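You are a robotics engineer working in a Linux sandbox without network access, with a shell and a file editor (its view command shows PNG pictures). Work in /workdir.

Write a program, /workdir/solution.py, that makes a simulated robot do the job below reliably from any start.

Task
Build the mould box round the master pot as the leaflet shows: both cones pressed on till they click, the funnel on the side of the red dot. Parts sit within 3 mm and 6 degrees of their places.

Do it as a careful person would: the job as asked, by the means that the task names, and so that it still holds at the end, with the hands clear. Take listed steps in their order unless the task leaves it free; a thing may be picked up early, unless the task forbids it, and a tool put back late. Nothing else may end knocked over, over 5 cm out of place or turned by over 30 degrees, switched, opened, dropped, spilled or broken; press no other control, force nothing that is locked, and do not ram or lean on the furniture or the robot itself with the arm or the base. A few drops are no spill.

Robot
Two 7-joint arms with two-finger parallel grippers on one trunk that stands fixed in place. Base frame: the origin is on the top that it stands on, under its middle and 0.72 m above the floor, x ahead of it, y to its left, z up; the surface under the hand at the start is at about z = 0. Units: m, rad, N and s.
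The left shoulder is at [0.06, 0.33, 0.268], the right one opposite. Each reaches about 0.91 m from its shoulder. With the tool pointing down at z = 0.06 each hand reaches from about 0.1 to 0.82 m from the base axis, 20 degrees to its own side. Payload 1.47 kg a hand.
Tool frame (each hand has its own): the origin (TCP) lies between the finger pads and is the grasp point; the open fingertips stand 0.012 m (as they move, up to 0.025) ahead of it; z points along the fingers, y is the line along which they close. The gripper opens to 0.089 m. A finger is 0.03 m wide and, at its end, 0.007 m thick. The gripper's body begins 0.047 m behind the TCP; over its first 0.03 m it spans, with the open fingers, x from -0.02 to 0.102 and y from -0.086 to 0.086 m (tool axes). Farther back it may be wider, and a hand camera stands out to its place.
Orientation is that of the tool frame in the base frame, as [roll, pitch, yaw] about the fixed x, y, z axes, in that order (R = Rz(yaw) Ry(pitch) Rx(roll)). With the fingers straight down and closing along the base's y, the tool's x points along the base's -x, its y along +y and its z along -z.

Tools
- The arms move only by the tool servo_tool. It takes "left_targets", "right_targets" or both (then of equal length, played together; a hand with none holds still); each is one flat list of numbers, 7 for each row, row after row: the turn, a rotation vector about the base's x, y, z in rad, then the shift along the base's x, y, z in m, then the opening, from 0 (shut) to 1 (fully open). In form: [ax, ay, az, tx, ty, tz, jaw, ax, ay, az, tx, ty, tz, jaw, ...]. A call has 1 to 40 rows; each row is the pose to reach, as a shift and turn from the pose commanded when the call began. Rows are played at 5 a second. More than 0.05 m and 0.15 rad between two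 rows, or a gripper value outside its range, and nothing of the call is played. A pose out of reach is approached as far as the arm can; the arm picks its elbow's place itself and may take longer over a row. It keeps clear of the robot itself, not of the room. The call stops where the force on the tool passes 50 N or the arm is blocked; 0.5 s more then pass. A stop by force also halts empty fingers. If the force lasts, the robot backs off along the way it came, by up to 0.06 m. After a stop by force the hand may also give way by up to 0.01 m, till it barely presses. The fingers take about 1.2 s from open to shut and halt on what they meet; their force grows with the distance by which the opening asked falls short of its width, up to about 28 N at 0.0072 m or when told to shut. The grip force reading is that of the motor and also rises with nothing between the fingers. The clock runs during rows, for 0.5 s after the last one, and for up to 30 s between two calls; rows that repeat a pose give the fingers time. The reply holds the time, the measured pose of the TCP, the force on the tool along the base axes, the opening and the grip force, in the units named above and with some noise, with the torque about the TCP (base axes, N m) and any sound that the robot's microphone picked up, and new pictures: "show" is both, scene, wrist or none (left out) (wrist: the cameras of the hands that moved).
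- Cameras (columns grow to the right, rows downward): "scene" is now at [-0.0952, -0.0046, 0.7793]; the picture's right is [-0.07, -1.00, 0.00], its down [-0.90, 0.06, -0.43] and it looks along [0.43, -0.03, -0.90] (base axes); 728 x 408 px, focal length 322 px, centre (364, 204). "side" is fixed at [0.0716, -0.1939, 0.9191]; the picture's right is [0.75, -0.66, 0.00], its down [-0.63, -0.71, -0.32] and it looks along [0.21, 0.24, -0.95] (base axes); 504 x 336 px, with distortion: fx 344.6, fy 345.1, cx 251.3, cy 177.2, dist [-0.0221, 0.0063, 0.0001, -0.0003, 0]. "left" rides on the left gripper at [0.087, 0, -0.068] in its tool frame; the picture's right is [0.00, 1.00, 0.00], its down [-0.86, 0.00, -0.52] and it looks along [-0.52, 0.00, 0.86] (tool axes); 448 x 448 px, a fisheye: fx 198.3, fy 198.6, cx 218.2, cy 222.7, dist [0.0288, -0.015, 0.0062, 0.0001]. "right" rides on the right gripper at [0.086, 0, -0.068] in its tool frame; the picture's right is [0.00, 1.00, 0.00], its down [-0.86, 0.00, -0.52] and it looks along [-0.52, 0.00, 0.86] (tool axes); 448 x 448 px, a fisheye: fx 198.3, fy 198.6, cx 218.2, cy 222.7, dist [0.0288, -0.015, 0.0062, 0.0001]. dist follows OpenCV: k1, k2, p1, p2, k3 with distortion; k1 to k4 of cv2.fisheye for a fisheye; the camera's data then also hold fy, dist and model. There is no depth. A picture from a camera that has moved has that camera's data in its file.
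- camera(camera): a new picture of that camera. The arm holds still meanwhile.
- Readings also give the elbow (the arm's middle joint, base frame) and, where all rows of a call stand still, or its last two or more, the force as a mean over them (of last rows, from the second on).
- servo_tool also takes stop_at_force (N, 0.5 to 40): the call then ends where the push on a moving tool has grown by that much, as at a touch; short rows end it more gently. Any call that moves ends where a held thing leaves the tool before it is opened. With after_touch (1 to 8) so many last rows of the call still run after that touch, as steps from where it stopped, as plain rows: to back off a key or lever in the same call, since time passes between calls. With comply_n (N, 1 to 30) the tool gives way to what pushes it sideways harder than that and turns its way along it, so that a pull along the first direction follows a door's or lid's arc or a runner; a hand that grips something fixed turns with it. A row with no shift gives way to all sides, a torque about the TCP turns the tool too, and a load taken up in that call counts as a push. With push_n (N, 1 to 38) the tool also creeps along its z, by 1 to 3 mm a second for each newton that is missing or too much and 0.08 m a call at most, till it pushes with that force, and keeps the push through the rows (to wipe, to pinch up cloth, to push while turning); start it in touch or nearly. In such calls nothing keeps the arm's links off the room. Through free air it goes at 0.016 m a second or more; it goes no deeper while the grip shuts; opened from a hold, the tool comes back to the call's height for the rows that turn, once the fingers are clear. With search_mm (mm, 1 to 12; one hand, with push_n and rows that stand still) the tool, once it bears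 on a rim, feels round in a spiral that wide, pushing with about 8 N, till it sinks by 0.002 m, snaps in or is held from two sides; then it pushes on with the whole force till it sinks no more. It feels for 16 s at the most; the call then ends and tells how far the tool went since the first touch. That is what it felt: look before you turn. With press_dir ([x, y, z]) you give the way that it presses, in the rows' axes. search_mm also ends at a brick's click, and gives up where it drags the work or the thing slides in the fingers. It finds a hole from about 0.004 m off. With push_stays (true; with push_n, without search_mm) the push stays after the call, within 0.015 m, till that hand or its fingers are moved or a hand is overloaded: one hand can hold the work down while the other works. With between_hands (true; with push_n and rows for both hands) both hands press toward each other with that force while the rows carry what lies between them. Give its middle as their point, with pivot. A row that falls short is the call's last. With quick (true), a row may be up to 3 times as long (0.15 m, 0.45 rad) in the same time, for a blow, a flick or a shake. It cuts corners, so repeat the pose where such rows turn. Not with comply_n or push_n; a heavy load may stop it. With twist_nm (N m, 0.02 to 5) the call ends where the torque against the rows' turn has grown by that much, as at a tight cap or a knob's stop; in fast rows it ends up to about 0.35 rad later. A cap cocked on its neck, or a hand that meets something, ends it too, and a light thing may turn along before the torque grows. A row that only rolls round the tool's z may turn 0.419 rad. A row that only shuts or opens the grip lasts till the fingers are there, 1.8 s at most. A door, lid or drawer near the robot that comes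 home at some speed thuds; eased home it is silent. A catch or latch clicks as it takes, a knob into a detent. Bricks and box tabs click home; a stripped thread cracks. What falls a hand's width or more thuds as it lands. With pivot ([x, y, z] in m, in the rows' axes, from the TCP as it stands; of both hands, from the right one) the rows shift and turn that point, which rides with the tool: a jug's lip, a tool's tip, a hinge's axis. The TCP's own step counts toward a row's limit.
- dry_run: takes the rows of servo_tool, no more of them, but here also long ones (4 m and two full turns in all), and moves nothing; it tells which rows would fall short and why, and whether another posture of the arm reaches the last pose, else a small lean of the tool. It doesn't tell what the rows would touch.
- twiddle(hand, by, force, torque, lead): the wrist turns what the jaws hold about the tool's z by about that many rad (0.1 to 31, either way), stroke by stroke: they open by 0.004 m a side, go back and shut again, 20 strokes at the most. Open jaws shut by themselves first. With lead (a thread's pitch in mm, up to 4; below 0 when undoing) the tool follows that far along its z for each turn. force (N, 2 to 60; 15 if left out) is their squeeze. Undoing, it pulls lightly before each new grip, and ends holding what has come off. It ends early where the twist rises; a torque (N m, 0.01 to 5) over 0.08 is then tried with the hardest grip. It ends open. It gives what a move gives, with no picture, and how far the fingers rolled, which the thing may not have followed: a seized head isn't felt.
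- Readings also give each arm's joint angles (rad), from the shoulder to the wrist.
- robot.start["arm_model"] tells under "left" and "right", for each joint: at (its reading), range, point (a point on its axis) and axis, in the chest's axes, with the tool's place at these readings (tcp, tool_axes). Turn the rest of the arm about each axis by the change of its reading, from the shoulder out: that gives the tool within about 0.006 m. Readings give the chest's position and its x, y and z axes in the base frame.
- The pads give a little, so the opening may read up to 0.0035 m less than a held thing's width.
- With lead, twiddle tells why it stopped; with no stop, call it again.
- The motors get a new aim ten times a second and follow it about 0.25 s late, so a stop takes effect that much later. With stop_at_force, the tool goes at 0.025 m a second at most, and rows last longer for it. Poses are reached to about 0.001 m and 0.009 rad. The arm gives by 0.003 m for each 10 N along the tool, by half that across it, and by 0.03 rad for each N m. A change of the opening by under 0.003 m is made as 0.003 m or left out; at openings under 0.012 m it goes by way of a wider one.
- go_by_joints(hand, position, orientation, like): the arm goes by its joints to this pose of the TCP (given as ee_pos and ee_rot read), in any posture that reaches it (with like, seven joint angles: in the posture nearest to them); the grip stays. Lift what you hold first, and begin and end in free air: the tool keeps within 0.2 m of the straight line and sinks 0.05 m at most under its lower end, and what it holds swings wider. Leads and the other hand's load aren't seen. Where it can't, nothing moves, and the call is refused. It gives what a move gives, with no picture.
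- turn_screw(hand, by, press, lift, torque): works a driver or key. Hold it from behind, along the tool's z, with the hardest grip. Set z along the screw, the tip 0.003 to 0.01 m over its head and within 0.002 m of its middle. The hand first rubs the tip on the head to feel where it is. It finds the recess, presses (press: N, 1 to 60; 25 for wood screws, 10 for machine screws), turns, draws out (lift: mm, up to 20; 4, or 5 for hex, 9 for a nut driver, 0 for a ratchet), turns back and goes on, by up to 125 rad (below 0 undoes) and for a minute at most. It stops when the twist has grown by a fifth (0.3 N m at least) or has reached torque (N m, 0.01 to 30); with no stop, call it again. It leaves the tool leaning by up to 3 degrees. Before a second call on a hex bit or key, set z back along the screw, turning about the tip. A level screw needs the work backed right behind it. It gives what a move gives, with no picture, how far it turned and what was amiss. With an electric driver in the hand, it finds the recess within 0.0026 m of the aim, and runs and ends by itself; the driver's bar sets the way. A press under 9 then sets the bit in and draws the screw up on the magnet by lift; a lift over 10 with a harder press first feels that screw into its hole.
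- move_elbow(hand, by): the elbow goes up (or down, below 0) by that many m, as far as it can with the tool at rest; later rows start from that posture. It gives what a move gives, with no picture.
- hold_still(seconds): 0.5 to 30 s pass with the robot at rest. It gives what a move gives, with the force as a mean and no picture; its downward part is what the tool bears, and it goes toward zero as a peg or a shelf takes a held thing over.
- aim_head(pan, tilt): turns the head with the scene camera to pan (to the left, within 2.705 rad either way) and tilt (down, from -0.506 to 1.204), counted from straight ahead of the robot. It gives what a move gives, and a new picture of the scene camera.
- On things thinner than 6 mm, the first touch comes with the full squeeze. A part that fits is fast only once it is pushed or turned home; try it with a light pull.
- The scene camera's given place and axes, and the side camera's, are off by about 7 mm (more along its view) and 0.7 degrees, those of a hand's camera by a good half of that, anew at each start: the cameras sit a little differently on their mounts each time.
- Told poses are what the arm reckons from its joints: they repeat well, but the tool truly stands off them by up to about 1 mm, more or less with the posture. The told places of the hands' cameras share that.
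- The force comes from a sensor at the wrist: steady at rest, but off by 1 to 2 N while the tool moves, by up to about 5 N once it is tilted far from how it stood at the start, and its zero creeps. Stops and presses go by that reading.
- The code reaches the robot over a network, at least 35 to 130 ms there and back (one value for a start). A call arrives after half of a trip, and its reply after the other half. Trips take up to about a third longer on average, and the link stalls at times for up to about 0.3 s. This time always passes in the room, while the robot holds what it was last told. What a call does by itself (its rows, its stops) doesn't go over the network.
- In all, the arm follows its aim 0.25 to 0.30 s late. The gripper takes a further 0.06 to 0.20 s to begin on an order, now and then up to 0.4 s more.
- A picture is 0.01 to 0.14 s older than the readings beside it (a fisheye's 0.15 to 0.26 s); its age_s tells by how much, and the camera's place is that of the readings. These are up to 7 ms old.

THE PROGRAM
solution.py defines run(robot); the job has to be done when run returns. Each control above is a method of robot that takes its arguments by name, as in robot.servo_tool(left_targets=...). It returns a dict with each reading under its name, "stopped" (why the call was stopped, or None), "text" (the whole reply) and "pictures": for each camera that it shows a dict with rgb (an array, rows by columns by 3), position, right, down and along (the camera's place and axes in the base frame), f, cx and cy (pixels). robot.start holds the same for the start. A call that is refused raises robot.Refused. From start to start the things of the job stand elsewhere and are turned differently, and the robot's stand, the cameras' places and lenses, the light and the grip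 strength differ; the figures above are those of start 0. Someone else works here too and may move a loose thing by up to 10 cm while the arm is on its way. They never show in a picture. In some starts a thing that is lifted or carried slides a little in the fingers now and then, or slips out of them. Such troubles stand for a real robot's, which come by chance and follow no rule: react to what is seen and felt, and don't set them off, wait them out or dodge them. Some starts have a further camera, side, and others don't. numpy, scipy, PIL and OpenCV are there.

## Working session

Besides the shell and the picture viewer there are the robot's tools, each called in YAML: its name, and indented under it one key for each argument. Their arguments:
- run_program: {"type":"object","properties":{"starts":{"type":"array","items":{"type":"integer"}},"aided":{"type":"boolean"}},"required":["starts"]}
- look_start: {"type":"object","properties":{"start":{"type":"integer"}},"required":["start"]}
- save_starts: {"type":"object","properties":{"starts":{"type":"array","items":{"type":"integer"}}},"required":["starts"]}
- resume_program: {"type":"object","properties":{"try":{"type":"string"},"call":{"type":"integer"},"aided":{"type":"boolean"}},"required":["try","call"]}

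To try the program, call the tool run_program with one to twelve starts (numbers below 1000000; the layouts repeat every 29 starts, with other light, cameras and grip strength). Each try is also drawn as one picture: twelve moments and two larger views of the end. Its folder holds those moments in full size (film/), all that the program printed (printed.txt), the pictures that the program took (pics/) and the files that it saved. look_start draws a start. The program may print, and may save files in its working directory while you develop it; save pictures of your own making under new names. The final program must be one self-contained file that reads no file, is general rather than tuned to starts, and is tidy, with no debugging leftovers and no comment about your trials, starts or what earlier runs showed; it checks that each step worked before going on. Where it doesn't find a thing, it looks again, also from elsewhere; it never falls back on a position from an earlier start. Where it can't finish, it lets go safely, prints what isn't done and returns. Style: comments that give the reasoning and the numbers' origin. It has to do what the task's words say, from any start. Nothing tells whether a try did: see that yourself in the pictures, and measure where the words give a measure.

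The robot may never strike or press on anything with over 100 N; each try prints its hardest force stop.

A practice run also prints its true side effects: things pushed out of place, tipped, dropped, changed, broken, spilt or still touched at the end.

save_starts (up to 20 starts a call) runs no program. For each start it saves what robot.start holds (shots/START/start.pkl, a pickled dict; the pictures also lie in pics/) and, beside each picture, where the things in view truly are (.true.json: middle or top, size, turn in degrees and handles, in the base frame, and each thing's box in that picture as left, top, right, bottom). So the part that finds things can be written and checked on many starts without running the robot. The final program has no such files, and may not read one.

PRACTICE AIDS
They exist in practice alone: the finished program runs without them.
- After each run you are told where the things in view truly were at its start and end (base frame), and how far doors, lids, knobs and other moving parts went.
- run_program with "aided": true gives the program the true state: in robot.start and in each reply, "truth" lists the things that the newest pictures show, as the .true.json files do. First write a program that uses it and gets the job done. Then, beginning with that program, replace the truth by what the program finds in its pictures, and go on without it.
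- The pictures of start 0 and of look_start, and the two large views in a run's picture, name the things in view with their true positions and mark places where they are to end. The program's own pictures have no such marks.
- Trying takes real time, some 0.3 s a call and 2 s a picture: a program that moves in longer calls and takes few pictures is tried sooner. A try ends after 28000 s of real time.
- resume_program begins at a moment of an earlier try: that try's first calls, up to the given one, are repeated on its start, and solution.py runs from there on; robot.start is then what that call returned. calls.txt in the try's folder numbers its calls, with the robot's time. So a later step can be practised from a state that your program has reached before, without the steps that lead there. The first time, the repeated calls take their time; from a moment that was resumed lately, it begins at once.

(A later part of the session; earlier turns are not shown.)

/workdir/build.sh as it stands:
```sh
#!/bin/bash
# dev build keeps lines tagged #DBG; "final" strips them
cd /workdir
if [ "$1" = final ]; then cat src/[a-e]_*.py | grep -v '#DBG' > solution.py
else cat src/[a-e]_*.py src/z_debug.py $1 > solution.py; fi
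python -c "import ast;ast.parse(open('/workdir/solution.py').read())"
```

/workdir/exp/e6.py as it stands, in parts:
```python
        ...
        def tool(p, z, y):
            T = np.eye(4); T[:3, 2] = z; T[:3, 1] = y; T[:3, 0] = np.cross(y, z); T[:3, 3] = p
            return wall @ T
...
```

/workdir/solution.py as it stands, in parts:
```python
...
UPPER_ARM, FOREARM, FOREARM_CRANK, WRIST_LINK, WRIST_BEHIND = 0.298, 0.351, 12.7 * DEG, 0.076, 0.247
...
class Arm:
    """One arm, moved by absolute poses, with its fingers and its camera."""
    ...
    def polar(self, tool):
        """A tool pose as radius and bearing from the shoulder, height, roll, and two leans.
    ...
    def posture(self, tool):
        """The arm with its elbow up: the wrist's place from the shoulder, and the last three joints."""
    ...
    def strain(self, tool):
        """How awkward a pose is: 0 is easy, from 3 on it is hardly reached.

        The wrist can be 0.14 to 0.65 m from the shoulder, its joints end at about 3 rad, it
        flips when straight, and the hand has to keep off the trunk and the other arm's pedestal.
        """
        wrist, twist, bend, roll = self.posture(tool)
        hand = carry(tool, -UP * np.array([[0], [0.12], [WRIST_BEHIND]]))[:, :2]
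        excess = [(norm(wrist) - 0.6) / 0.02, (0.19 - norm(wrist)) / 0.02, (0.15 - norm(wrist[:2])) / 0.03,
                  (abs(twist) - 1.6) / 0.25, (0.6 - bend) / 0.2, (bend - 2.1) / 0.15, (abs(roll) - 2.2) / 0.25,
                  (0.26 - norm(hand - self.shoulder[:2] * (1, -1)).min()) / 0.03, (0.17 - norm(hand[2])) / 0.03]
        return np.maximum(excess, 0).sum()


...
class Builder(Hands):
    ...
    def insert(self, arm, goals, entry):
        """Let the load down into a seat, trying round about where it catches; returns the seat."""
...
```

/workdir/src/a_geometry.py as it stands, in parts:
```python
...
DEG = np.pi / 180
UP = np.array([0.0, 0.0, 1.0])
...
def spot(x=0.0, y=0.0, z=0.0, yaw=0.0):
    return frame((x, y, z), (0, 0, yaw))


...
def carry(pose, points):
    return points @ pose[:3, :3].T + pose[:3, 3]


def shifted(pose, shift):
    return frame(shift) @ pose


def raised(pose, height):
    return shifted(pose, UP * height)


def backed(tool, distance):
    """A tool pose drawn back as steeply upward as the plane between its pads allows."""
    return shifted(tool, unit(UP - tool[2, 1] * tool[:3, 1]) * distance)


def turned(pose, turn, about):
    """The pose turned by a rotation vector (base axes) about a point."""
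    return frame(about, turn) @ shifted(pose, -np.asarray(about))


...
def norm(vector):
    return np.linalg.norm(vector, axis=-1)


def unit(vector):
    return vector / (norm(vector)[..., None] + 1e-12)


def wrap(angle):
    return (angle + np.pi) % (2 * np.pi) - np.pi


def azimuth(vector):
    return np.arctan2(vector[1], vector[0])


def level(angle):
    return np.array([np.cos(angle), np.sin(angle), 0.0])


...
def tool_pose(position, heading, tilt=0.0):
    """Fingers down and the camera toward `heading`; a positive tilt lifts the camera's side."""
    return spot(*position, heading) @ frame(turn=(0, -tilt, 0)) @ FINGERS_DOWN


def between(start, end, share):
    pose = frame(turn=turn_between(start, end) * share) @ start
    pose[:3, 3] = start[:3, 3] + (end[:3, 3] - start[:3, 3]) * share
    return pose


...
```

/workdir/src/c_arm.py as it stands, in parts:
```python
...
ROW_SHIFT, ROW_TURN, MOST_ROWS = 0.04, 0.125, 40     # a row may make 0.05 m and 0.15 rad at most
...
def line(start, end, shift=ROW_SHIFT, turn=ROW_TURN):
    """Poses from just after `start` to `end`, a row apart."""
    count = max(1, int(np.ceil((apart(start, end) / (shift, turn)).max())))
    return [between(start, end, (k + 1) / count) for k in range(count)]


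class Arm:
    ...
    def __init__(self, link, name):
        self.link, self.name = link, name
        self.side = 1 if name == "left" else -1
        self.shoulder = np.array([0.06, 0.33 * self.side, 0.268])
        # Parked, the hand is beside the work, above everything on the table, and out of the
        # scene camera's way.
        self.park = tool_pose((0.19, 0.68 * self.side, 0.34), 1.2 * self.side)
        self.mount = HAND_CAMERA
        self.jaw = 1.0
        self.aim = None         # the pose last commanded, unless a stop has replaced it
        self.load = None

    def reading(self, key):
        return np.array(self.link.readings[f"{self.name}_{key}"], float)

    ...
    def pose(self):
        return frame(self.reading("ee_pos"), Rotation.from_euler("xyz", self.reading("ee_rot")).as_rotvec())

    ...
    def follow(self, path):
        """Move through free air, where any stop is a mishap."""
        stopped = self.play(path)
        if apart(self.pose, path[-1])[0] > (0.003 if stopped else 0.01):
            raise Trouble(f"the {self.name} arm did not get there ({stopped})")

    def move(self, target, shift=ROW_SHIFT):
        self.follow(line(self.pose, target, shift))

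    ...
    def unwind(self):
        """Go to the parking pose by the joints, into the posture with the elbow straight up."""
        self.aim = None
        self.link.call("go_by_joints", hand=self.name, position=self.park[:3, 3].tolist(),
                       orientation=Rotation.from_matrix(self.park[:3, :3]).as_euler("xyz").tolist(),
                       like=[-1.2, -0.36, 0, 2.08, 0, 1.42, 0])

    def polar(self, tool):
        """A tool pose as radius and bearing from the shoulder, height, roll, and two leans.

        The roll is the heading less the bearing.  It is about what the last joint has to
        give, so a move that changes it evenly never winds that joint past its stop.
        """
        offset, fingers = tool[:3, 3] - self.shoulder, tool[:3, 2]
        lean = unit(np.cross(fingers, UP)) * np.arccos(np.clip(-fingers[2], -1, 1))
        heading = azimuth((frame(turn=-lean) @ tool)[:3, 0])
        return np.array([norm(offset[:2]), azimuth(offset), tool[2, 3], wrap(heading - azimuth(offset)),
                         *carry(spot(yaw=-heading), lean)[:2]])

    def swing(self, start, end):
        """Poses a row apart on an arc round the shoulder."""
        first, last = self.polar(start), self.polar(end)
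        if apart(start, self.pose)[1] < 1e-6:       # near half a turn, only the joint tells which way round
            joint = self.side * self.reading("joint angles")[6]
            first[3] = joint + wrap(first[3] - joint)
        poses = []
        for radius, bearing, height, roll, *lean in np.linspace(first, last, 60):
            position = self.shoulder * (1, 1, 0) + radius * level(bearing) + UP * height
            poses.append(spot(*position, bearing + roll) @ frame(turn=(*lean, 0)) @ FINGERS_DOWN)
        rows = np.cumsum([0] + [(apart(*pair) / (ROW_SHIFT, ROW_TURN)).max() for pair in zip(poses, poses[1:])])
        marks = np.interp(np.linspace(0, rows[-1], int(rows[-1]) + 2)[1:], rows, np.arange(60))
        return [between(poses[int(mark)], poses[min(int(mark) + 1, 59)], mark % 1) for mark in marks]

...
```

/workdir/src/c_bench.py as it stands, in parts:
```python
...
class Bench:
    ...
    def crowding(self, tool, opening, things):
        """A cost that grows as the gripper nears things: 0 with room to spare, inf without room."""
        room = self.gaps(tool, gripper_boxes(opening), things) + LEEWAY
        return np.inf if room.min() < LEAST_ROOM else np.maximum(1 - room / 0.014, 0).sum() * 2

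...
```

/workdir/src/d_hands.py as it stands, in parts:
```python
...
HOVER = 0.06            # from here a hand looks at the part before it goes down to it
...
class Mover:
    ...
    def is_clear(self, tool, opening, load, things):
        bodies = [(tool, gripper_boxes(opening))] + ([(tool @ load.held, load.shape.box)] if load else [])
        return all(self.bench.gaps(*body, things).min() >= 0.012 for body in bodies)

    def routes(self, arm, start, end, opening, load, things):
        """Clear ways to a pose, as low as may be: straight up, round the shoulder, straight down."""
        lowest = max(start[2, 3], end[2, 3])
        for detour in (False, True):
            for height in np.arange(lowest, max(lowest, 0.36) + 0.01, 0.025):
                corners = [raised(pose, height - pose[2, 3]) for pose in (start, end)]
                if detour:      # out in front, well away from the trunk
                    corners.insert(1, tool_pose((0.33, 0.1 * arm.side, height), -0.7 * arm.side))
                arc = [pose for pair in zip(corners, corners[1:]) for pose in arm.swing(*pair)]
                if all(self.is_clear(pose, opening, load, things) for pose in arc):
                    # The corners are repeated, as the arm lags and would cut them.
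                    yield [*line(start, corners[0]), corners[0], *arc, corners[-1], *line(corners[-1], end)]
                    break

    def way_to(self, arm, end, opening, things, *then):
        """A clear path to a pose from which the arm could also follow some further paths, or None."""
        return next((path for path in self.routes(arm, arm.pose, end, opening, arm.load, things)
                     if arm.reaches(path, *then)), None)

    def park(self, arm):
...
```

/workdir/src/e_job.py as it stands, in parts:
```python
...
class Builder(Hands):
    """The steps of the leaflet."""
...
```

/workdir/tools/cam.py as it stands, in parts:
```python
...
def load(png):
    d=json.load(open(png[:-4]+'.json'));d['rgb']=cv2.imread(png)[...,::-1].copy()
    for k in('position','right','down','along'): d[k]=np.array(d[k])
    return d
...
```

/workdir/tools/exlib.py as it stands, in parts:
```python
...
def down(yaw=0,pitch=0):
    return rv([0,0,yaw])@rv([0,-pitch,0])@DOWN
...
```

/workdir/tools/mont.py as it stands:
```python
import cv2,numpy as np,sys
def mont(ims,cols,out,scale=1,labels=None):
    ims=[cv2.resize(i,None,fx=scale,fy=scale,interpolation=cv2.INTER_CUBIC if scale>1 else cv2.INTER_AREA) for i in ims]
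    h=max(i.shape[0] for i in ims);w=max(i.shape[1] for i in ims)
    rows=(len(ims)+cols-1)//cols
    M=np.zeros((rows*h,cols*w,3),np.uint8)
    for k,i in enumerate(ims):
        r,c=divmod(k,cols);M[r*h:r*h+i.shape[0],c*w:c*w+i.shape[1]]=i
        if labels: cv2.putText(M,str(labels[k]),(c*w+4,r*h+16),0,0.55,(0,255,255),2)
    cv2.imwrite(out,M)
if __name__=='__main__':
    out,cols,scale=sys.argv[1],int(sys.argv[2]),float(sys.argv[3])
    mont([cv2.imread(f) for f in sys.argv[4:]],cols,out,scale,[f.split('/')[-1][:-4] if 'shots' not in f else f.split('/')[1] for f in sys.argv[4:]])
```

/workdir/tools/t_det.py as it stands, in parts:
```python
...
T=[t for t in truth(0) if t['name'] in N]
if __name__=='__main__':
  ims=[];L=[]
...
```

View /workdir/runs/018_start4/film.png

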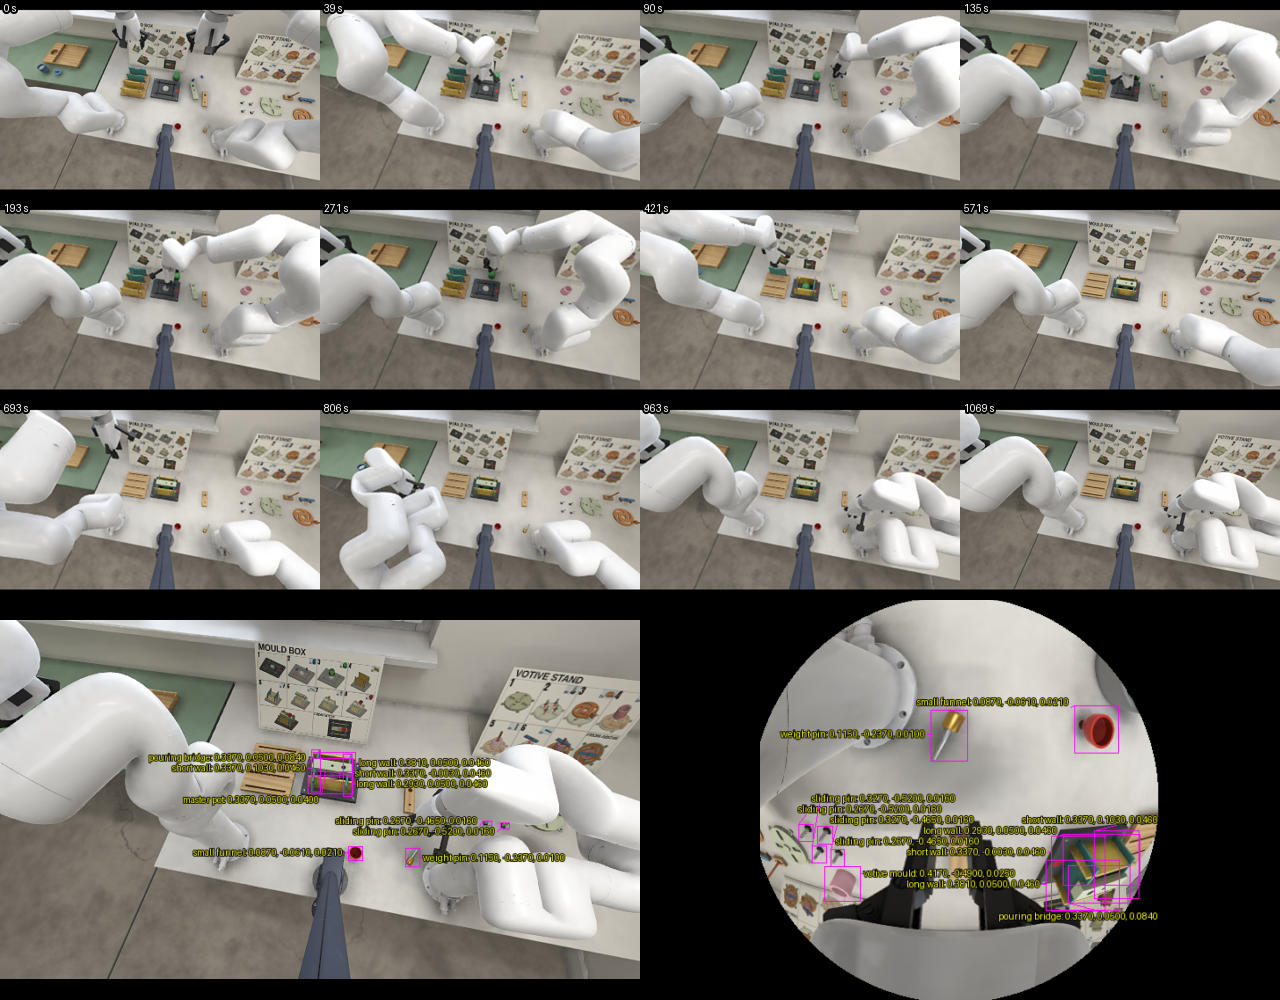

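```bash
cd /workdir && cp -r src src_v2 && python - <<'E'
import re
p='src/d_hands.py'; s=open(p).read()
old=s[s.index("    def routes(self, arm, start, end, opening, load, things):"):s.index("    def way_to(self")]
new='''    def leg(self, arm, start, end, opening, load, things):
        """A clear way between two poses, as low as may be: up, round the shoulder, down; or None."""
        lowest = max(start[2, 3], end[2, 3])
        for height in np.arange(lowest, max(lowest, 0.36) + 0.01, 0.025):
            first, last = (raised(pose, height - pose[2, 3]) for pose in (start, end))
            arc = arm.swing(first, last)
            if all(self.is_clear(pose, opening, load, things) for pose in arc):
                # The corners are repeated, as the arm lags and would cut them.
                return [*line(start, first), first, *arc, last, *line(last, end)]
        return None

    def routes(self, arm, start, end, opening, load, things):
        """Clear ways to a pose, the easiest first.

        A wrist that leans while it swings can pass through its straight posture and flip, so
        it may stay upright on the way.  Cramped places are best reached low, from out in front.
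        """
        front = np.array([0.32, 0.1 * arm.side, 0.2])
        low = min(start, end, key=lambda pose: pose[2, 3])
        choices = [[], [shifted(low, front - low[:3, 3])], [tool_pose(front, -0.7 * arm.side)]]
        steep = [upright(pose) for pose in (start, end) if pose[2, 2] > -0.9]
        if steep:
            choices += [steep, steep[:1], steep[1:]][:2 * len(steep) - 1]

        def cost(corners):
            arc = [pose for pair in zip(corners, corners[1:]) for pose in arm.swing(*pair)]
            return max(map(arm.strain, arc[::2])) + 0.03 * len(arc)

        for corners in sorted(([start, *vias, end] for vias in choices), key=cost):
            legs = [self.leg(arm, *pair, opening, load, things) for pair in zip(corners, corners[1:])]
            if all(legs) and all(self.is_clear(via, opening, load, things) for via in corners[1:-1]):
                yield sum(legs, [])

'''
s=s.replace(old,new)
open(p,'w').write(s)
p='src/a_geometry.py'; s=open(p).read()
s=s.replace('''def between(start, end, share):''','''def lean_turn(tool):
    """The rotation vector that has taken a tool's fingers away from straight down."""
    return unit(np.cross(tool[:3, 2], UP)) * np.arccos(np.clip(-tool[2, 2], -1, 1))


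def upright(tool):
    return turned(tool, -lean_turn(tool), tool[:3, 3])


def between(start, end, share):''')
open(p,'w').write(s)
p='src/c_arm.py'; s=open(p).read()
old=s[s.index("        offset, fingers = tool[:3, 3] - self.shoulder, tool[:3, 2]"):s.index("    def swing(self")]
new='''        offset, heading = tool[:3, 3] - self.shoulder, azimuth(upright(tool)[:3, 0])
        return np.array([norm(offset[:2]), azimuth(offset), tool[2, 3], wrap(heading - azimuth(offset)),
                         *carry(spot(yaw=-heading), lean_turn(tool))[:2]])

'''
s=s.replace(old,new)
s=s.replace("self.park = tool_pose((0.19, 0.68 * self.side, 0.34), 1.2 * self.side)","self.park = tool_pose((0.2, 0.8 * self.side, 0.34), 1.28 * self.side)")
s=s.replace("like=[-1.2, -0.36, 0, 2.08, 0, 1.42, 0]","like=[-1.28, 0.05, 0, 1.65, 0, 1.42, 0]")
open(p,'w').write(s)
E
cat > exp/e7.py <<'E'
@guarded
def run(robot):
    b = Builder(robot)
    for arm in b.arms:
        arm.move(raised(arm.pose, 0.36 - arm.pose[2, 3]))
        old = arm.park
        arm.park = tool_pose((0.19, 0.68 * arm.side, 0.34), 1.2 * arm.side)
        arm.follow(arm.swing(arm.pose, arm.park))
        print(arm.reading("joint angles"), arm.reading("elbow"))
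        arm.park = old
    for pan in (1.2, -1.2):
        robot.aim_head(pan=pan, tilt=0.75)
E
./build.sh exp/e7.py
```

```text
(no output)
```

run_program:
  starts: [4,8,21]

```text
start 4: the program ran to its end; ended at 23 s after 8 calls; force stops 0; side effects: none; picture: runs/019_start4/film.png
truly, at the start (base frame, m): master pot middle [0.45, -0.01, 0.024], turned 166.0 degrees; long wall middle [0.257, 0.265, 0.046], turned -90.0 degrees; short wall middle [0.367, 0.265, 0.046], turned -90.0 degrees; long wall middle [0.312, 0.265, 0.046], turned -90.0 degrees; short wall middle [0.422, 0.265, 0.046], turned -90.0 degrees; pouring bridge middle [0.357, -0.143, 0.012], turned 16.0 degrees; weight pin middle [0.115, -0.237, 0.01], turned -119.0 degrees; small funnel middle [0.087, -0.061, 0.021], turned 163.0 degrees; register cone middle [0.453, -0.134, 0.007], turned -30.0 degrees; register cone middle [0.493, -0.194, 0.007], turned 11.0 degrees; mould box leaflet middle [0.604, 0.153, 0.128], turned -91.0 degrees
truly, at the end (base frame, m): master pot middle [0.45, -0.01, 0.024], turned 166.0 degrees; long wall middle [0.257, 0.265, 0.046], turned -90.0 degrees; short wall middle [0.367, 0.265, 0.046], turned -90.0 degrees; long wall middle [0.312, 0.265, 0.046], turned -90.0 degrees; short wall middle [0.422, 0.265, 0.046], turned -90.0 degrees; pouring bridge middle [0.357, -0.143, 0.012], turned 16.0 degrees; weight pin middle [0.115, -0.237, 0.01], turned -119.0 degrees; small funnel middle [0.087, -0.061, 0.021], turned 163.0 degrees; register cone middle [0.453, -0.134, 0.007], turned -30.0 degrees; register cone middle [0.493, -0.194, 0.007], turned 11.0 degrees; sliding pin middle [0.267, -0.52, 0.016], turned -95.0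 degrees; spiral plate middle [0.296, -0.848, 0.013], turned -100.0 degrees; sliding pin middle [0.327, -0.52, 0.016], turned -87.0 degrees; short wooden wick middle [0.422, -0.775, 0.043], turned -90.0 degrees; sliding pin middle [0.267, -0.465, 0.016], turned -91.0 degrees; votive lid middle [0.34, 0.87, 0.015], turned -70.0 degrees
[-0.593 -0.414 -0.496  2.07  -0.192  1.442  0.175] [-0.017   0.308   0.5551]
[-0.408 -0.466 -0.632  2.066 -0.264  1.464  0.239] [-0.0378 -0.321   0.5489]
finished, real 15s

start 8: the program ran to its end; ended at 23 s after 8 calls; force stops 0; side effects: none; picture: runs/019_start8/film.png
truly, at the start (base frame, m): master pot middle [0.144, 0.098, 0.024], turned -141.0 degrees; long wall middle [0.207, 0.315, 0.046], turned -90.0 degrees; short wall middle [0.317, 0.315, 0.046], turned -90.0 degrees; long wall middle [0.262, 0.315, 0.046], turned -90.0 degrees; short wall middle [0.372, 0.315, 0.046], turned -90.0 degrees; pouring bridge middle [0.376, -0.064, 0.012], turned 149.0 degrees; weight pin middle [0.424, -0.208, 0.01], turned 1.0 degrees; small funnel middle [0.319, -0.24, 0.021], turned -158.0 degrees; register cone middle [0.214, -0.11, 0.007], turned 69.0 degrees; register cone middle [0.15, 0.161, 0.007], turned -176.0 degrees; mould box leaflet middle [0.581, 0.072, 0.128], turned -91.0 degrees
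truly, at the end (base frame, m): master pot middle [0.144, 0.098, 0.024], turned -141.0 degrees; long wall middle [0.207, 0.315, 0.046], turned -90.0 degrees; short wall middle [0.317, 0.315, 0.046], turned -90.0 degrees; long wall middle [0.262, 0.315, 0.046], turned -90.0 degrees; short wall middle [0.372, 0.315, 0.046], turned -90.0 degrees; pouring bridge middle [0.376, -0.064, 0.012], turned 149.0 degrees; weight pin middle [0.424, -0.208, 0.01], turned 1.0 degrees; small funnel middle [0.319, -0.24, 0.021], turned -158.0 degrees; register cone middle [0.214, -0.11, 0.007], turned 69.0 degrees; register cone middle [0.15, 0.161, 0.007], turned -176.0 degrees; spiral plate middle [0.246, -0.798, 0.013], turned -100.0 degrees; short wooden wick middle [0.372, -0.725, 0.043], turned -90.0 degrees; sliding pin middle [0.217, -0.47, 0.016], turned -95.0 degrees; sliding pin middle [0.277, -0.47, 0.016], turned -87.0 degrees; slotted bar middle [0.372, -0.835, 0.016], turned -90.0 degrees; votive lid middle [0.29, 0.92, 0.015], turned -70.0 degrees
[-0.29  -0.506 -0.71   2.059 -0.319  1.485  0.298] [-0.053   0.3319  0.5441]
[-0.44  -0.457 -0.606  2.068 -0.257  1.463  0.234] [-0.0349 -0.319   0.55  ]
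finished, real 15s

start 21: the program ran to its end; ended at 19 s after 7 calls; force stops 0; side effects: none; picture: runs/019_start21/film.png
truly, at the start (base frame, m): master pot middle [0.428, 0.037, 0.024], turned -35.0 degrees; long wall middle [0.207, 0.215, 0.046], turned -90.0 degrees; short wall middle [0.317, 0.215, 0.046], turned -90.0 degrees; long wall middle [0.262, 0.215, 0.046], turned -90.0 degrees; short wall middle [0.372, 0.215, 0.046], turned -90.0 degrees; pouring bridge middle [0.168, -0.322, 0.012], turned -90.0 degrees; weight pin middle [0.115, 0.032, 0.01], turned -46.0 degrees; small funnel middle [0.177, -0.167, 0.021], turned 4.0 degrees; register cone middle [0.153, 0.18, 0.007], turned 146.0 degrees; register cone middle [0.446, -0.047, 0.007], turned 152.0 degrees; mould box leaflet middle [0.58, 0.009, 0.128], turned -90.0 degrees
truly, at the end (base frame, m): master pot middle [0.428, 0.037, 0.024], turned -35.0 degrees; long wall middle [0.207, 0.215, 0.046], turned -90.0 degrees; short wall middle [0.317, 0.215, 0.046], turned -90.0 degrees; long wall middle [0.262, 0.215, 0.046], turned -90.0 degrees; short wall middle [0.372, 0.215, 0.046], turned -90.0 degrees; pouring bridge middle [0.168, -0.322, 0.012], turned -90.0 degrees; weight pin middle [0.115, 0.032, 0.01], turned -46.0 degrees; small funnel middle [0.177, -0.167, 0.021], turned 4.0 degrees; register cone middle [0.153, 0.18, 0.007], turned 146.0 degrees; register cone middle [0.446, -0.047, 0.007], turned 152.0 degrees; sliding pin middle [0.217, -0.57, 0.016], turned -95.0 degrees; sliding pin middle [0.277, -0.57, 0.016], turned -87.0 degrees; sliding pin middle [0.217, -0.515, 0.016], turned -91.0 degrees; votive lid middle [0.29, 0.82, 0.015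], turned -70.0 degrees; sliding pin middle [0.277, -0.515, 0.016], turned -83.0 degrees; short wooden wick middle [0.372, -0.825, 0.043], turned -90.0 degrees
[-0.494 -0.436 -0.567  2.066 -0.23   1.457  0.209] [-0.027  0.315  0.552]
[-0.653 -0.41  -0.449  2.075 -0.173  1.436  0.159] [-0.012 -0.304  0.556]
finished, real 13s
```

```bash
cd /workdir && ls runs/019_start4/pics | head; python tools/mont.py view/m.png 2 0.9 runs/019_start4/pics/*scene.png runs/019_start21/pics/*scene.png
```

```text
000_left.json
000_left.png
000_right.json
000_right.png
000_scene.json
000_scene.png
000_side.json
000_side.png
009_scene.json
009_scene.png
```

View /workdir/view/m.png

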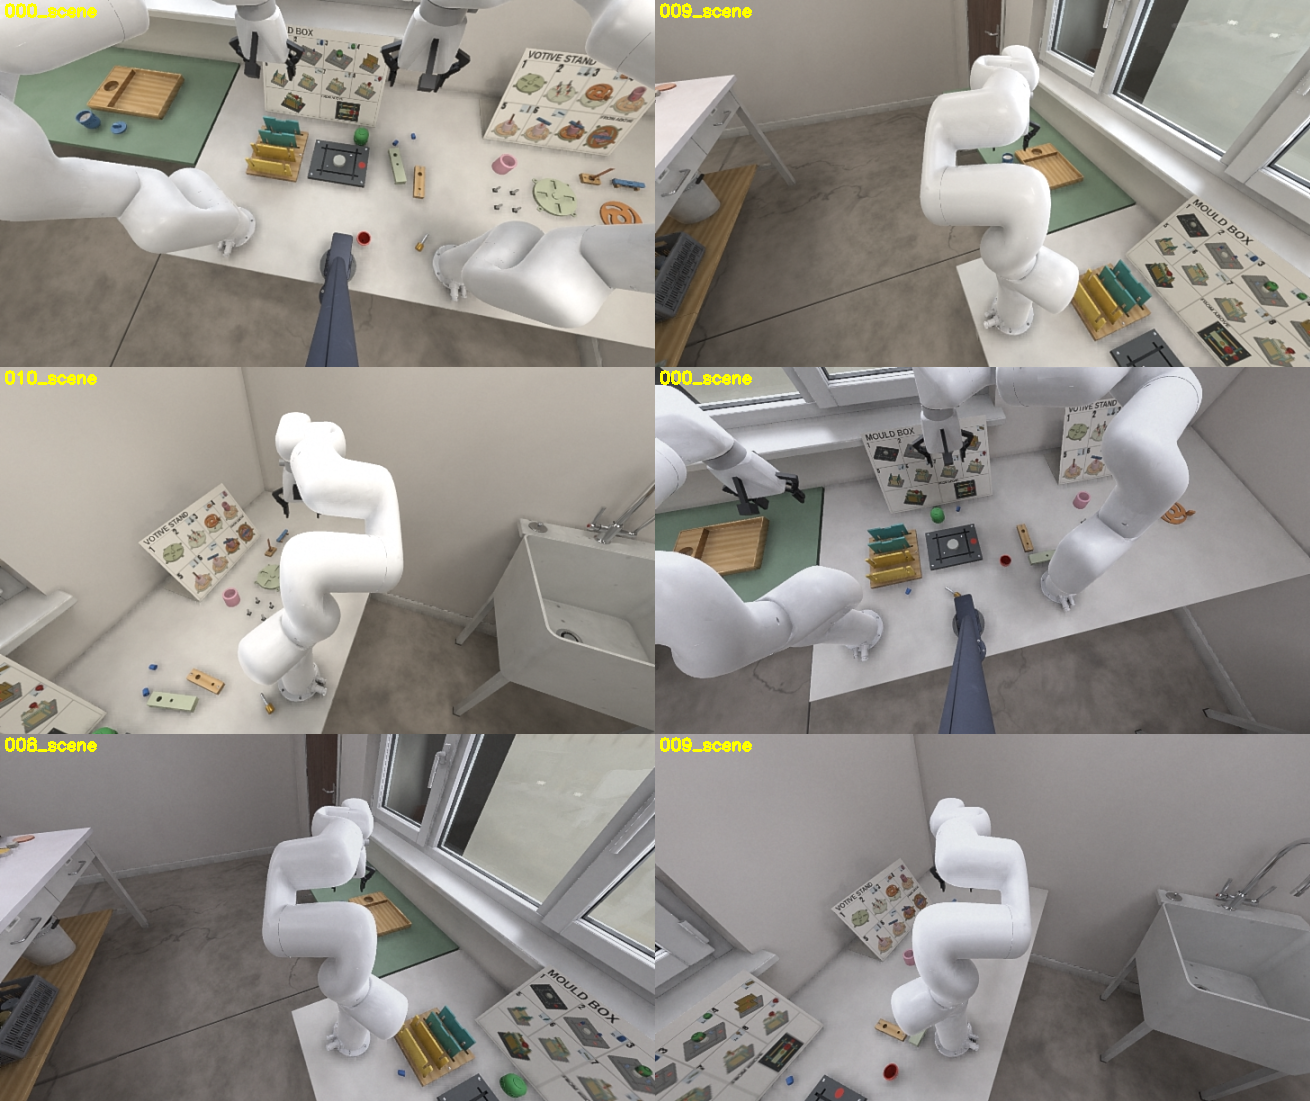

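```bash
cd /workdir && cat > exp/e8.py <<'E'
@guarded
def run(robot):
    import re
    b = Builder(robot)
    for arm in b.arms:
        arm.move(raised(arm.pose, 0.36 - arm.pose[2, 3]))
        b.park(arm)
        print(arm.reading("joint angles"), arm.reading("elbow"))
        arm.unwind()
        print(arm.reading("joint angles"), arm.reading("elbow"))
    rng = np.random.default_rng(1)
    arm = b.arms[1]
    things = b.bench.things()
    out = []
    t0 = time.time()
    while len(out) < 900 and time.time() - t0 < 900:
        zone = rng.integers(3)
        centre = [(0.06, -0.33), (0, 0), (0.06, 0.33)][zone]
        r, a = rng.uniform(0.08, 0.24), rng.uniform(*[(-0.3, 1.6), (-1.4, 1.4), (-1.6, 0.0)][zone])
        p = np.array([*centre, 0.025]) + r * level(a)
        tool = tool_pose(p, rng.uniform(-np.pi, np.pi), rng.choice([0, 0, 0, 20, -15, 45, -30]) * DEG)
        if b.bench.crowding(tool, 0.04, things[:3]) == np.inf and b.bench.crowding(raised(tool, 0.03), 0.04, things) == np.inf:
            continue
        above = backed(tool, HOVER)
        results = []
        for path in b.routes(arm, arm.pose, above, 0.04, None, things):
            legs = path, line(above, tool)
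            stride = sum(map(len, legs)) // (MOST_ROWS - len(legs)) + 1
            rows = [pose for leg in legs for pose in leg[::-stride][::-1]]
            try:
                text = robot.dry_run(**arm.rows(arm.pose, rows))["text"]
            except robot.Refused as e:
                text = "refused " + str(e)
            results.append((len(rows), text[:400], rows))
            if "every row" in text:
                break
        out.append((zone, tool, results))
    pickle.dump(out, open("reach.pkl", "wb"))
    print(len(out))
E
./build.sh exp/e8.py
```

```text
(no output)
```

run_program:
  starts: [4]
  aided: true

```text
start 4: the program ran to its end; ended at 194 s after 929 calls; force stops 0; side effects: none; picture: runs/020_start4/film.png
truly, at the start (base frame, m): master pot middle [0.45, -0.01, 0.024], turned 166.0 degrees; long wall middle [0.257, 0.265, 0.046], turned -90.0 degrees; short wall middle [0.367, 0.265, 0.046], turned -90.0 degrees; long wall middle [0.312, 0.265, 0.046], turned -90.0 degrees; short wall middle [0.422, 0.265, 0.046], turned -90.0 degrees; pouring bridge middle [0.357, -0.143, 0.012], turned 16.0 degrees; weight pin middle [0.115, -0.237, 0.01], turned -119.0 degrees; small funnel middle [0.087, -0.061, 0.021], turned 163.0 degrees; register cone middle [0.453, -0.134, 0.007], turned -30.0 degrees; register cone middle [0.493, -0.194, 0.007], turned 11.0 degrees; mould box leaflet middle [0.604, 0.153, 0.128], turned -91.0 degrees
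truly, at the end (base frame, m): master pot middle [0.45, -0.01, 0.024], turned 166.0 degrees; long wall middle [0.257, 0.265, 0.046], turned -90.0 degrees; short wall middle [0.367, 0.265, 0.046], turned -90.0 degrees; long wall middle [0.312, 0.265, 0.046], turned -90.0 degrees; short wall middle [0.422, 0.265, 0.046], turned -90.0 degrees; pouring bridge middle [0.357, -0.143, 0.012], turned 16.0 degrees; weight pin middle [0.115, -0.237, 0.01], turned -119.0 degrees; small funnel middle [0.087, -0.061, 0.021], turned 163.0 degrees; register cone middle [0.453, -0.134, 0.007], turned -30.0 degrees; register cone middle [0.493, -0.194, 0.007], turned 11.0 degrees; spiral plate middle [0.296, -0.848, 0.013], turned -100.0 degrees; votive lid middle [0.34, 0.87, 0.015], turned -70.0 degrees; short wooden wick middle [0.422, -0.775, 0.043], turned -90.0 degrees; votive candle middle [0.34, 0.97, 0.027], turned 90.0 degrees; slotted bar middle [0.422, -0.885, 0.016], turned -90.0 degrees; sliding pin middle [0.267, -0.52, 0.016], turned -95.0 degrees
[-0.656  0.045 -0.642  1.681  0.028  1.419 -0.023] [0.085  0.3891 0.5589]
[-0.948  0.045 -0.346  1.67   0.019  1.431 -0.016] [0.0821 0.391  0.5589]
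[-0.463  0.063 -0.852  1.67   0.052  1.431 -0.038] [ 0.0901 -0.3888  0.5579]
[-1.25   0.038 -0.033  1.674  0.003  1.426  0.   ] [ 0.079 -0.391  0.559]
470
finished, real 919s
```

```bash
cd /workdir && cat > tools/reach.py <<'E'
import sys,pickle,re,types
sys.path.insert(0,'/workdir')
from solution import *
out=pickle.load(open(sys.argv[1],'rb'))
arm=Arm(None,'right')
def why(t):
    if 'every row' in t: return 'OK'
    m=re.search(r'\(row (\d+): ([^;]*); short by ([\d.]+)',t)
    w=m.group(2).replace('the arm would meet ','').replace(' at its end (1 is at the shoulder)','') if m else t[:30]
    return w.replace("the robot's ","").replace("the other arm","other")+('*' if 'another posture' in t else '')
rows=[]
for zone,tool,res in out:
    w,tw,bend,roll=arm.posture(tool)
    hand=carry(tool,-UP*np.array([[0],[0.12],[WRIST_BEHIND]]))[:,:2]
    f=dict(zone=zone,p=np.round(tool[:3,3][:2]*1000).astype(int),rollp=arm.polar(tool)[3]/DEG,tilt=np.arctan2(tool[2,0],-tool[2,2])/DEG,wr=norm(w),wh=norm(w[:2]),tw=tw,bend=bend,roll=roll,
      own=norm(hand-arm.shoulder[:2]),oth=norm(hand-arm.shoulder[:2]*(1,-1)),trunk=norm(hand),strain=arm.strain(tool),res=[why(r[1]) for r in res],tool=tool)
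    f['ok']='OK' in f['res']
    rows.append(f)
if __name__=='__main__':
  for z in range(3):
    R=[r for r in rows if r['zone']==z]
    print('zone',z,len(R),'ok',sum(r['ok'] for r in R),'first',sum(r['res'][:1]==['OK'] for r in R))
    for lo,hi in ((0,.01),(.01,1),(1,2),(2,3),(3,5),(5,99)):
        Q=[r for r in R if lo<=r['strain']<hi]
        print('   strain',lo,hi,len(Q),'ok',sum(r['ok'] for r in Q))
E
python tools/reach.py runs/020_start4/reach.pkl; python - <<'E'
import sys; sys.argv=['x','/workdir/runs/020_start4/reach.pkl']; sys.path.insert(0,'/workdir/tools')
from reach import *
for z,key in ((0,lambda r:r['own'][2]),):
  for r in sorted([r for r in rows if r['zone']==z],key=key)[:95]:
    print(r['p'],f"r{r['rollp']:.0f} t{r['tilt']:.0f} wr{r['wr']:.2f} wh{r['wh']:.2f} tw{r['tw']:.1f} b{r['bend']:.1f} q7{r['roll']:.1f}",np.round(r['own']*100).astype(int),f"s{r['strain']:.1f}",'|'.join(r['res']))
E
```

```text
zone 0 154 ok 70 first 68
   strain 0 0.01 8 ok 8
   strain 0.01 1 4 ok 4
   strain 1 2 12 ok 10
   strain 2 3 13 ok 8
   strain 3 5 35 ok 27
   strain 5 99 82 ok 13
zone 1 156 ok 109 first 107
   strain 0 0.01 7 ok 7
   strain 0.01 1 14 ok 14
   strain 1 2 25 ok 25
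   strain 2 3 32 ok 27
   strain 3 5 35 ok 20
   strain 5 99 43 ok 16
zone 2 160 ok 56 first 46
   strain 0 0.01 0 ok 0
   strain 0.01 1 5 ok 3
   strain 1 2 17 ok 13
   strain 2 3 22 ok 12
   strain 3 5 66 ok 20
   strain 5 99 50 ok 8
[ 160 -219] r-48 t20 wr0.06 wh0.06 tw-0.4 b1.0 q7-2.0 [15 13 11] s9.2 body|body|body
[  59 -173] r-47 t20 wr0.06 wh0.06 tw-0.4 b1.0 q7-1.8 [16 13 12] s9.9 body*|body*|body*
[ 225 -255] r39 t20 wr0.06 wh0.06 tw0.6 b0.5 q71.3 [18 15 13] s10.3 body*|body*|body*
[ 168 -260] r75 t0 wr0.05 wh0.05 tw-0.0 b1.4 q71.3 [13 13 13] s10.1 body|body
[ 188 -306] r78 t0 wr0.05 wh0.05 tw-0.0 b1.2 q71.4 [13 13 13] s10.0 body|body|body
[ 125 -218] r-17 t0 wr0.05 wh0.05 tw0.0 b1.2 q7-0.3 [13 13 13] s10.0 body*|body*|body*
[ 241 -215] r4 t20 wr0.20 wh0.20 tw2.0 b0.3 q72.7 [21 17 13] s5.6 joint 2, 4*|joint 2, 4*|joint 2, 4*
[  60 -199] r-83 t0 wr0.05 wh0.05 tw-0.0 b1.2 q7-1.4 [13 13 13] s9.9 body|body|body
[  84 -147] r-135 t-30 wr0.08 wh0.08 tw1.2 b0.5 q7-1.0 [18 15 13] s8.8 body*|body*|body*|body*
[ 156 -239] r-90 t0 wr0.06 wh0.06 tw-0.0 b1.1 q7-1.6 [13 13 13] s9.8 body|body|body
[ 250 -331] r-41 t20 wr0.07 wh0.07 tw-0.8 b0.3 q7-1.5 [19 16 14] s9.7 joint 2, 4*|joint 2, 4*|joint 2, 4*
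[ 197 -347] r43 t0 wr0.06 wh0.06 tw-0.0 b0.9 q70.7 [14 14 14] s9.4 joint 2, 4*|joint 2, 4*|joint 2, 4*
[ 184 -267] r-22 t0 wr0.06 wh0.06 tw-0.0 b0.9 q7-0.4 [14 14 14] s9.2 joint 2, 4*|joint 2, 4*|joint 2, 4*
[  92 -194] r-1 t0 wr0.06 wh0.06 tw0.0 b0.9 q7-0.0 [14 14 14] s9.2 body*|body*|body*
[ 165 -221] r67 t20 wr0.07 wh0.07 tw0.5 b0.8 q72.1 [15 14 14] s8.5 body|body|body
[ 186 -164] r-30 t20 wr0.11 wh0.11 tw-1.4 b0.1 q7-1.8 [21 17 14] s7.5 body*|joint 2, 4*|joint 2, 4*
[ 262 -306] r-162 t-15 wr0.18 wh0.18 tw1.3 b0.2 q7-0.9 [20 17 14] s2.6 body|body|body
[ 118 -259] r40 t-15 wr0.08 wh0.07 tw-0.1 b1.1 q70.3 [ 9 12 15] s8.3 
[ 207 -341] r29 t0 wr0.07 wh0.07 tw0.0 b0.7 q70.5 [15 15 15] s8.6 joint 2, 4*|joint 2, 4*|joint 2, 4*
[ 144 -209] r-71 t0 wr0.07 wh0.07 tw0.0 b0.7 q7-1.2 [15 15 15] s8.5 body|body|body
[ 205 -305] r68 t0 wr0.07 wh0.07 tw0.0 b0.7 q71.2 [15 15 15] s8.5 joint 2, 4|joint 2, 4|joint 2, 4
[ 103 -189] r-106 t0 wr0.07 wh0.07 tw0.0 b0.7 q7-1.8 [15 15 15] s8.5 body*|body*|body*
[  62 -223] r-62 t-15 wr0.08 wh0.08 tw0.2 b1.0 q7-0.5 [11 12 15] s8.0 
[  80 -183] r27 t0 wr0.07 wh0.07 tw0.0 b0.7 q70.5 [15 15 15] s8.5 body*|joint 2, 4*|body*
[ 148 -209] r-117 t0 wr0.07 wh0.07 tw0.0 b0.7 q7-2.0 [15 15 15] s8.4 body*|body*|body*
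[ 192 -258] r90 t0 wr0.07 wh0.07 tw0.0 b0.7 q71.6 [15 15 15] s8.3 body|body|body
[ 129 -174] r118 t-15 wr0.08 wh0.08 tw-0.5 b0.6 q71.3 [17 16 15] s7.5 joint 2, 4*|joint 2, 4*|joint 2, 4*
[  68 -179] r-38 t0 wr0.08 wh0.08 tw0.0 b0.7 q7-0.7 [15 15 15] s8.2 body*|body*|body*
[ 267 -359] r-40 t20 wr0.11 wh0.11 tw-1.2 b0.2 q7-1.8 [21 18 15] s7.3 joint 2, 4*|joint 2, 4*|joint 2, 4*
[ 150 -205] r26 t0 wr0.08 wh0.08 tw0.0 b0.7 q70.5 [15 15 15] s8.0 joint 2, 4*|joint 2, 4*|joint 2, 4*
[ 179 -254] r-109 t-30 wr0.09 wh0.09 tw0.7 b0.8 q7-0.7 [14 13 15] s7.0 body|body|body|body
[ 167 -289] r-63 t-15 wr0.08 wh0.08 tw0.2 b0.9 q7-0.5 [11 13 16] s7.5 body|body|body
[ 227 -218] r48 t20 wr0.10 wh0.10 tw1.0 b0.3 q71.8 [20 18 16] s7.4 joint 2, 4*|joint 2, 4*|joint 2, 4*
[ 178 -226] r121 t0 wr0.08 wh0.08 tw0.0 b0.6 q72.1 [16 16 16] s7.7 joint 2, 4*|joint 2, 4*|joint 2, 4*
[ 166 -355] r110 t20 wr0.09 wh0.09 tw0.3 b0.9 q72.6 [11 13 16] s8.9 
[  64 -171] r-166 t0 wr0.08 wh0.08 tw0.0 b0.6 q7-2.9 [16 16 16] s10.4 body
[ 220 -325] r-9 t0 wr0.08 wh0.08 tw0.0 b0.6 q7-0.2 [16 16 16] s7.5 joint 2, 4*|joint 2, 4*|joint 2, 4*
[ 104 -235] r-36 t-15 wr0.09 wh0.09 tw0.1 b0.9 q7-0.3 [10 13 16] s7.2 body|body|body
[ 136 -187] r31 t0 wr0.09 wh0.09 tw0.0 b0.6 q70.5 [16 16 16] s7.4 joint 2, 4*|joint 2, 4*|joint 2, 4*
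[ 219 -299] r-50 t0 wr0.09 wh0.09 tw0.0 b0.6 q7-0.9 [16 16 16] s7.4 joint 2, 4*|joint 2, 4*|joint 2, 4*
[ 191 -183] r-125 t-30 wr0.11 wh0.11 tw1.2 b0.5 q7-0.8 [20 17 16] s5.3 body*|body*|body*|body*
[ 209 -264] r-30 t0 wr0.09 wh0.09 tw0.0 b0.6 q7-0.5 [16 16 16] s7.3 joint 2, 4*|joint 2, 4*|joint 2, 4*
[ 129 -182] r162 t0 wr0.09 wh0.09 tw-0.0 b0.6 q72.8 [16 16 16] s9.8 body
[ 163 -320] r-5 t-15 wr0.10 wh0.09 tw0.0 b0.9 q7-0.0 [10 13 17] s6.6 body|body|body
[ 168 -221] r-85 t-15 wr0.10 wh0.10 tw0.4 b0.7 q7-0.8 [15 16 17] s6.2 body|body|body
[ 196 -227] r-80 t0 wr0.10 wh0.10 tw0.0 b0.5 q7-1.4 [17 17 17] s6.9 joint 4*|body*|body*
[ 267 -378] r-126 t-30 wr0.13 wh0.13 tw1.3 b0.5 q7-0.7 [21 18 17] s4.1 body*|body*|body*|body*
[ 218 -239] r109 t-15 wr0.10 wh0.10 tw-0.6 b0.5 q71.2 [18 17 17] s6.2 joint 4*|joint 4*|joint 4*
[ 118 -167] r-124 t0 wr0.10 wh0.10 tw0.0 b0.5 q7-2.2 [17 17 17] s6.8 body*|body*|body*
[  90 -159] r-72 t0 wr0.10 wh0.10 tw0.0 b0.5 q7-1.3 [17 17 17] s6.8 body|body|body
[ 160 -205] r85 t20 wr0.11 wh0.11 tw0.6 b0.7 q72.3 [16 16 17] s6.1 body|body|body
[ 227 -380] r141 t0 wr0.10 wh0.10 tw0.0 b0.5 q72.5 [17 17 17] s7.8 body*|body*|body*
[ 200 -143] r-133 t-30 wr0.15 wh0.15 tw1.5 b0.4 q7-0.7 [23 20 18] s3.0 body*|body*|body*|body*
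[ 190 -213] r15 t0 wr0.10 wh0.10 tw0.0 b0.5 q70.3 [18 18 18] s6.7 body*|body*|body*
[ 198 -343] r-102 t20 wr0.11 wh0.11 tw-0.4 b0.8 q7-2.5 [14 15 18] s6.9 body|body|body
[ 234 -298] r10 t0 wr0.10 wh0.10 tw-0.0 b0.5 q70.2 [18 18 18] s6.6 body*|body*|body*
[ 122 -169] r95 t-15 wr0.11 wh0.11 tw-0.5 b0.6 q71.0 [17 17 18] s5.7 body*|body*|body*
[ 169 -295] r-3 t-15 wr0.11 wh0.11 tw0.0 b0.8 q7-0.0 [11 15 18] s5.7 OK
[ 196 -168] r129 t-15 wr0.12 wh0.12 tw-0.8 b0.3 q71.4 [21 19 18] s6.0 body*|body*|body*
[ 240 -313] r-65 t0 wr0.11 wh0.11 tw0.0 b0.5 q7-1.1 [18 18 18] s6.3 body*|body*|body*
[ 143 -168] r-178 t0 wr0.11 wh0.11 tw0.0 b0.5 q7-3.1 [18 18 18] s9.9 body*|joint 1, 2*|body*
[ 191 -202] r42 t0 wr0.11 wh0.11 tw0.0 b0.5 q70.7 [18 18 18] s6.2 body*|body*|body*
[ 293 -382] r130 t-30 wr0.16 wh0.16 tw-1.5 b0.4 q70.7 [24 21 19] s2.5 OK
[ 242 -367] r41 t0 wr0.11 wh0.11 tw-0.0 b0.5 q70.7 [19 19 19] s6.1 body*|body*|body*
[  81 -145] r112 t0 wr0.11 wh0.11 tw0.0 b0.5 q72.0 [19 19 19] s6.1 body*|body*|body*
[ 247 -312] r-2 t0 wr0.11 wh0.11 tw0.0 b0.5 q7-0.0 [19 19 19] s5.9 body*|body*|body*
[ 250 -192] r-52 t45 wr0.16 wh0.16 tw-1.5 b0.8 q7-2.8 [23 19 19] s4.0 OK
[ 238 -312] r106 t-30 wr0.13 wh0.13 tw-0.9 b0.7 q70.6 [18 17 19] s3.7 OK
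[ 192 -138] r-126 t-30 wr0.15 wh0.15 tw1.4 b0.5 q7-0.7 [23 20 19] s2.4 body*|body*|body*|body*
[ 240 -269] r20 t0 wr0.11 wh0.11 tw0.0 b0.4 q70.3 [19 19 19] s5.8 body*|body*|body*
[ 108 -143] r159 t0 wr0.12 wh0.12 tw0.0 b0.4 q72.8 [19 19 19] s7.8 body*|body*|OK
[ 255 -347] r-66 t0 wr0.12 wh0.12 tw0.0 b0.4 q7-1.1 [20 20 20] s5.4 body*|body*|body*
[ 124 -226] r-142 t20 wr0.13 wh0.12 tw-0.2 b0.8 q7-2.9 [12 16 20] s6.7 body|body|body
[ 111 -140] r-133 t0 wr0.12 wh0.12 tw-0.0 b0.4 q7-2.3 [20 20 20] s5.8 body*|body*|body*
[ 255 -305] r114 t0 wr0.12 wh0.12 tw0.0 b0.4 q72.0 [20 20 20] s5.3 OK
[  60 -199] r-131 t20 wr0.13 wh0.13 tw-0.3 b0.8 q7-2.8 [13 16 20] s7.2 body*|body*|body*
[ 265 -282] r-111 t-15 wr0.13 wh0.13 tw0.7 b0.4 q7-1.2 [21 20 20] s4.4 OK
[  69 -133] r-20 t0 wr0.12 wh0.12 tw0.0 b0.4 q7-0.3 [20 20 20] s5.9 body*|body*|body*
[ 109 -207] r131 t20 wr0.13 wh0.13 tw0.3 b0.8 q72.8 [13 16 20] s6.2 OK
[ 109 -137] r54 t0 wr0.12 wh0.12 tw0.0 b0.4 q71.0 [20 20 20] s5.2 OK
[ 258 -365] r-110 t0 wr0.12 wh0.12 tw0.0 b0.4 q7-1.9 [20 20 20] s5.0 OK
[ 235 -232] r26 t0 wr0.12 wh0.12 tw0.0 b0.4 q70.4 [20 20 20] s5.0 OK
[ 161 -141] r-110 t-15 wr0.14 wh0.14 tw0.7 b0.4 q7-1.2 [21 21 20] s4.1 body*|body*|body*
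[ 199 -341] r13 t-15 wr0.13 wh0.13 tw-0.1 b0.8 q70.1 [14 17 20] s3.7 OK
[  71 -128] r-180 t0 wr0.13 wh0.13 tw0.0 b0.4 q7-3.1 [20 20 20] s9.4 body*|body*|body*
[ 157 -302] r-49 t-30 wr0.14 wh0.14 tw0.3 b0.9 q7-0.2 [10 15 20] s2.9 body|body|body
[ 265 -322] r-6 t0 wr0.13 wh0.13 tw0.0 b0.4 q7-0.1 [21 21 21] s4.7 OK
[ 208 -187] r-29 t0 wr0.13 wh0.13 tw0.0 b0.4 q7-0.5 [21 21 21] s4.6 OK
[ 145 -334] r12 t-30 wr0.14 wh0.14 tw-0.1 b0.9 q70.0 [ 9 14 21] s2.7 body|body|body
[ 107 -127] r-162 t0 wr0.13 wh0.13 tw0.0 b0.4 q7-2.8 [21 21 21] s7.1 OK
[ 137 -135] r81 t0 wr0.13 wh0.13 tw-0.0 b0.4 q71.4 [21 21 21] s4.4 OK
[ 147 -273] r-45 t-30 wr0.15 wh0.15 tw0.2 b0.9 q7-0.2 [10 15 21] s2.4 body|body|body
[ 256 -253] r-11 t0 wr0.13 wh0.13 tw-0.0 b0.4 q7-0.2 [21 21 21] s4.3 OK
[ 210 -182] r-137 t0 wr0.13 wh0.13 tw0.0 b0.4 q7-2.4 [21 21 21] s5.0 OK
[ 174 -153] r46 t0 wr0.14 wh0.14 tw-0.0 b0.4 q70.8 [21 21 21] s4.3 OK
```

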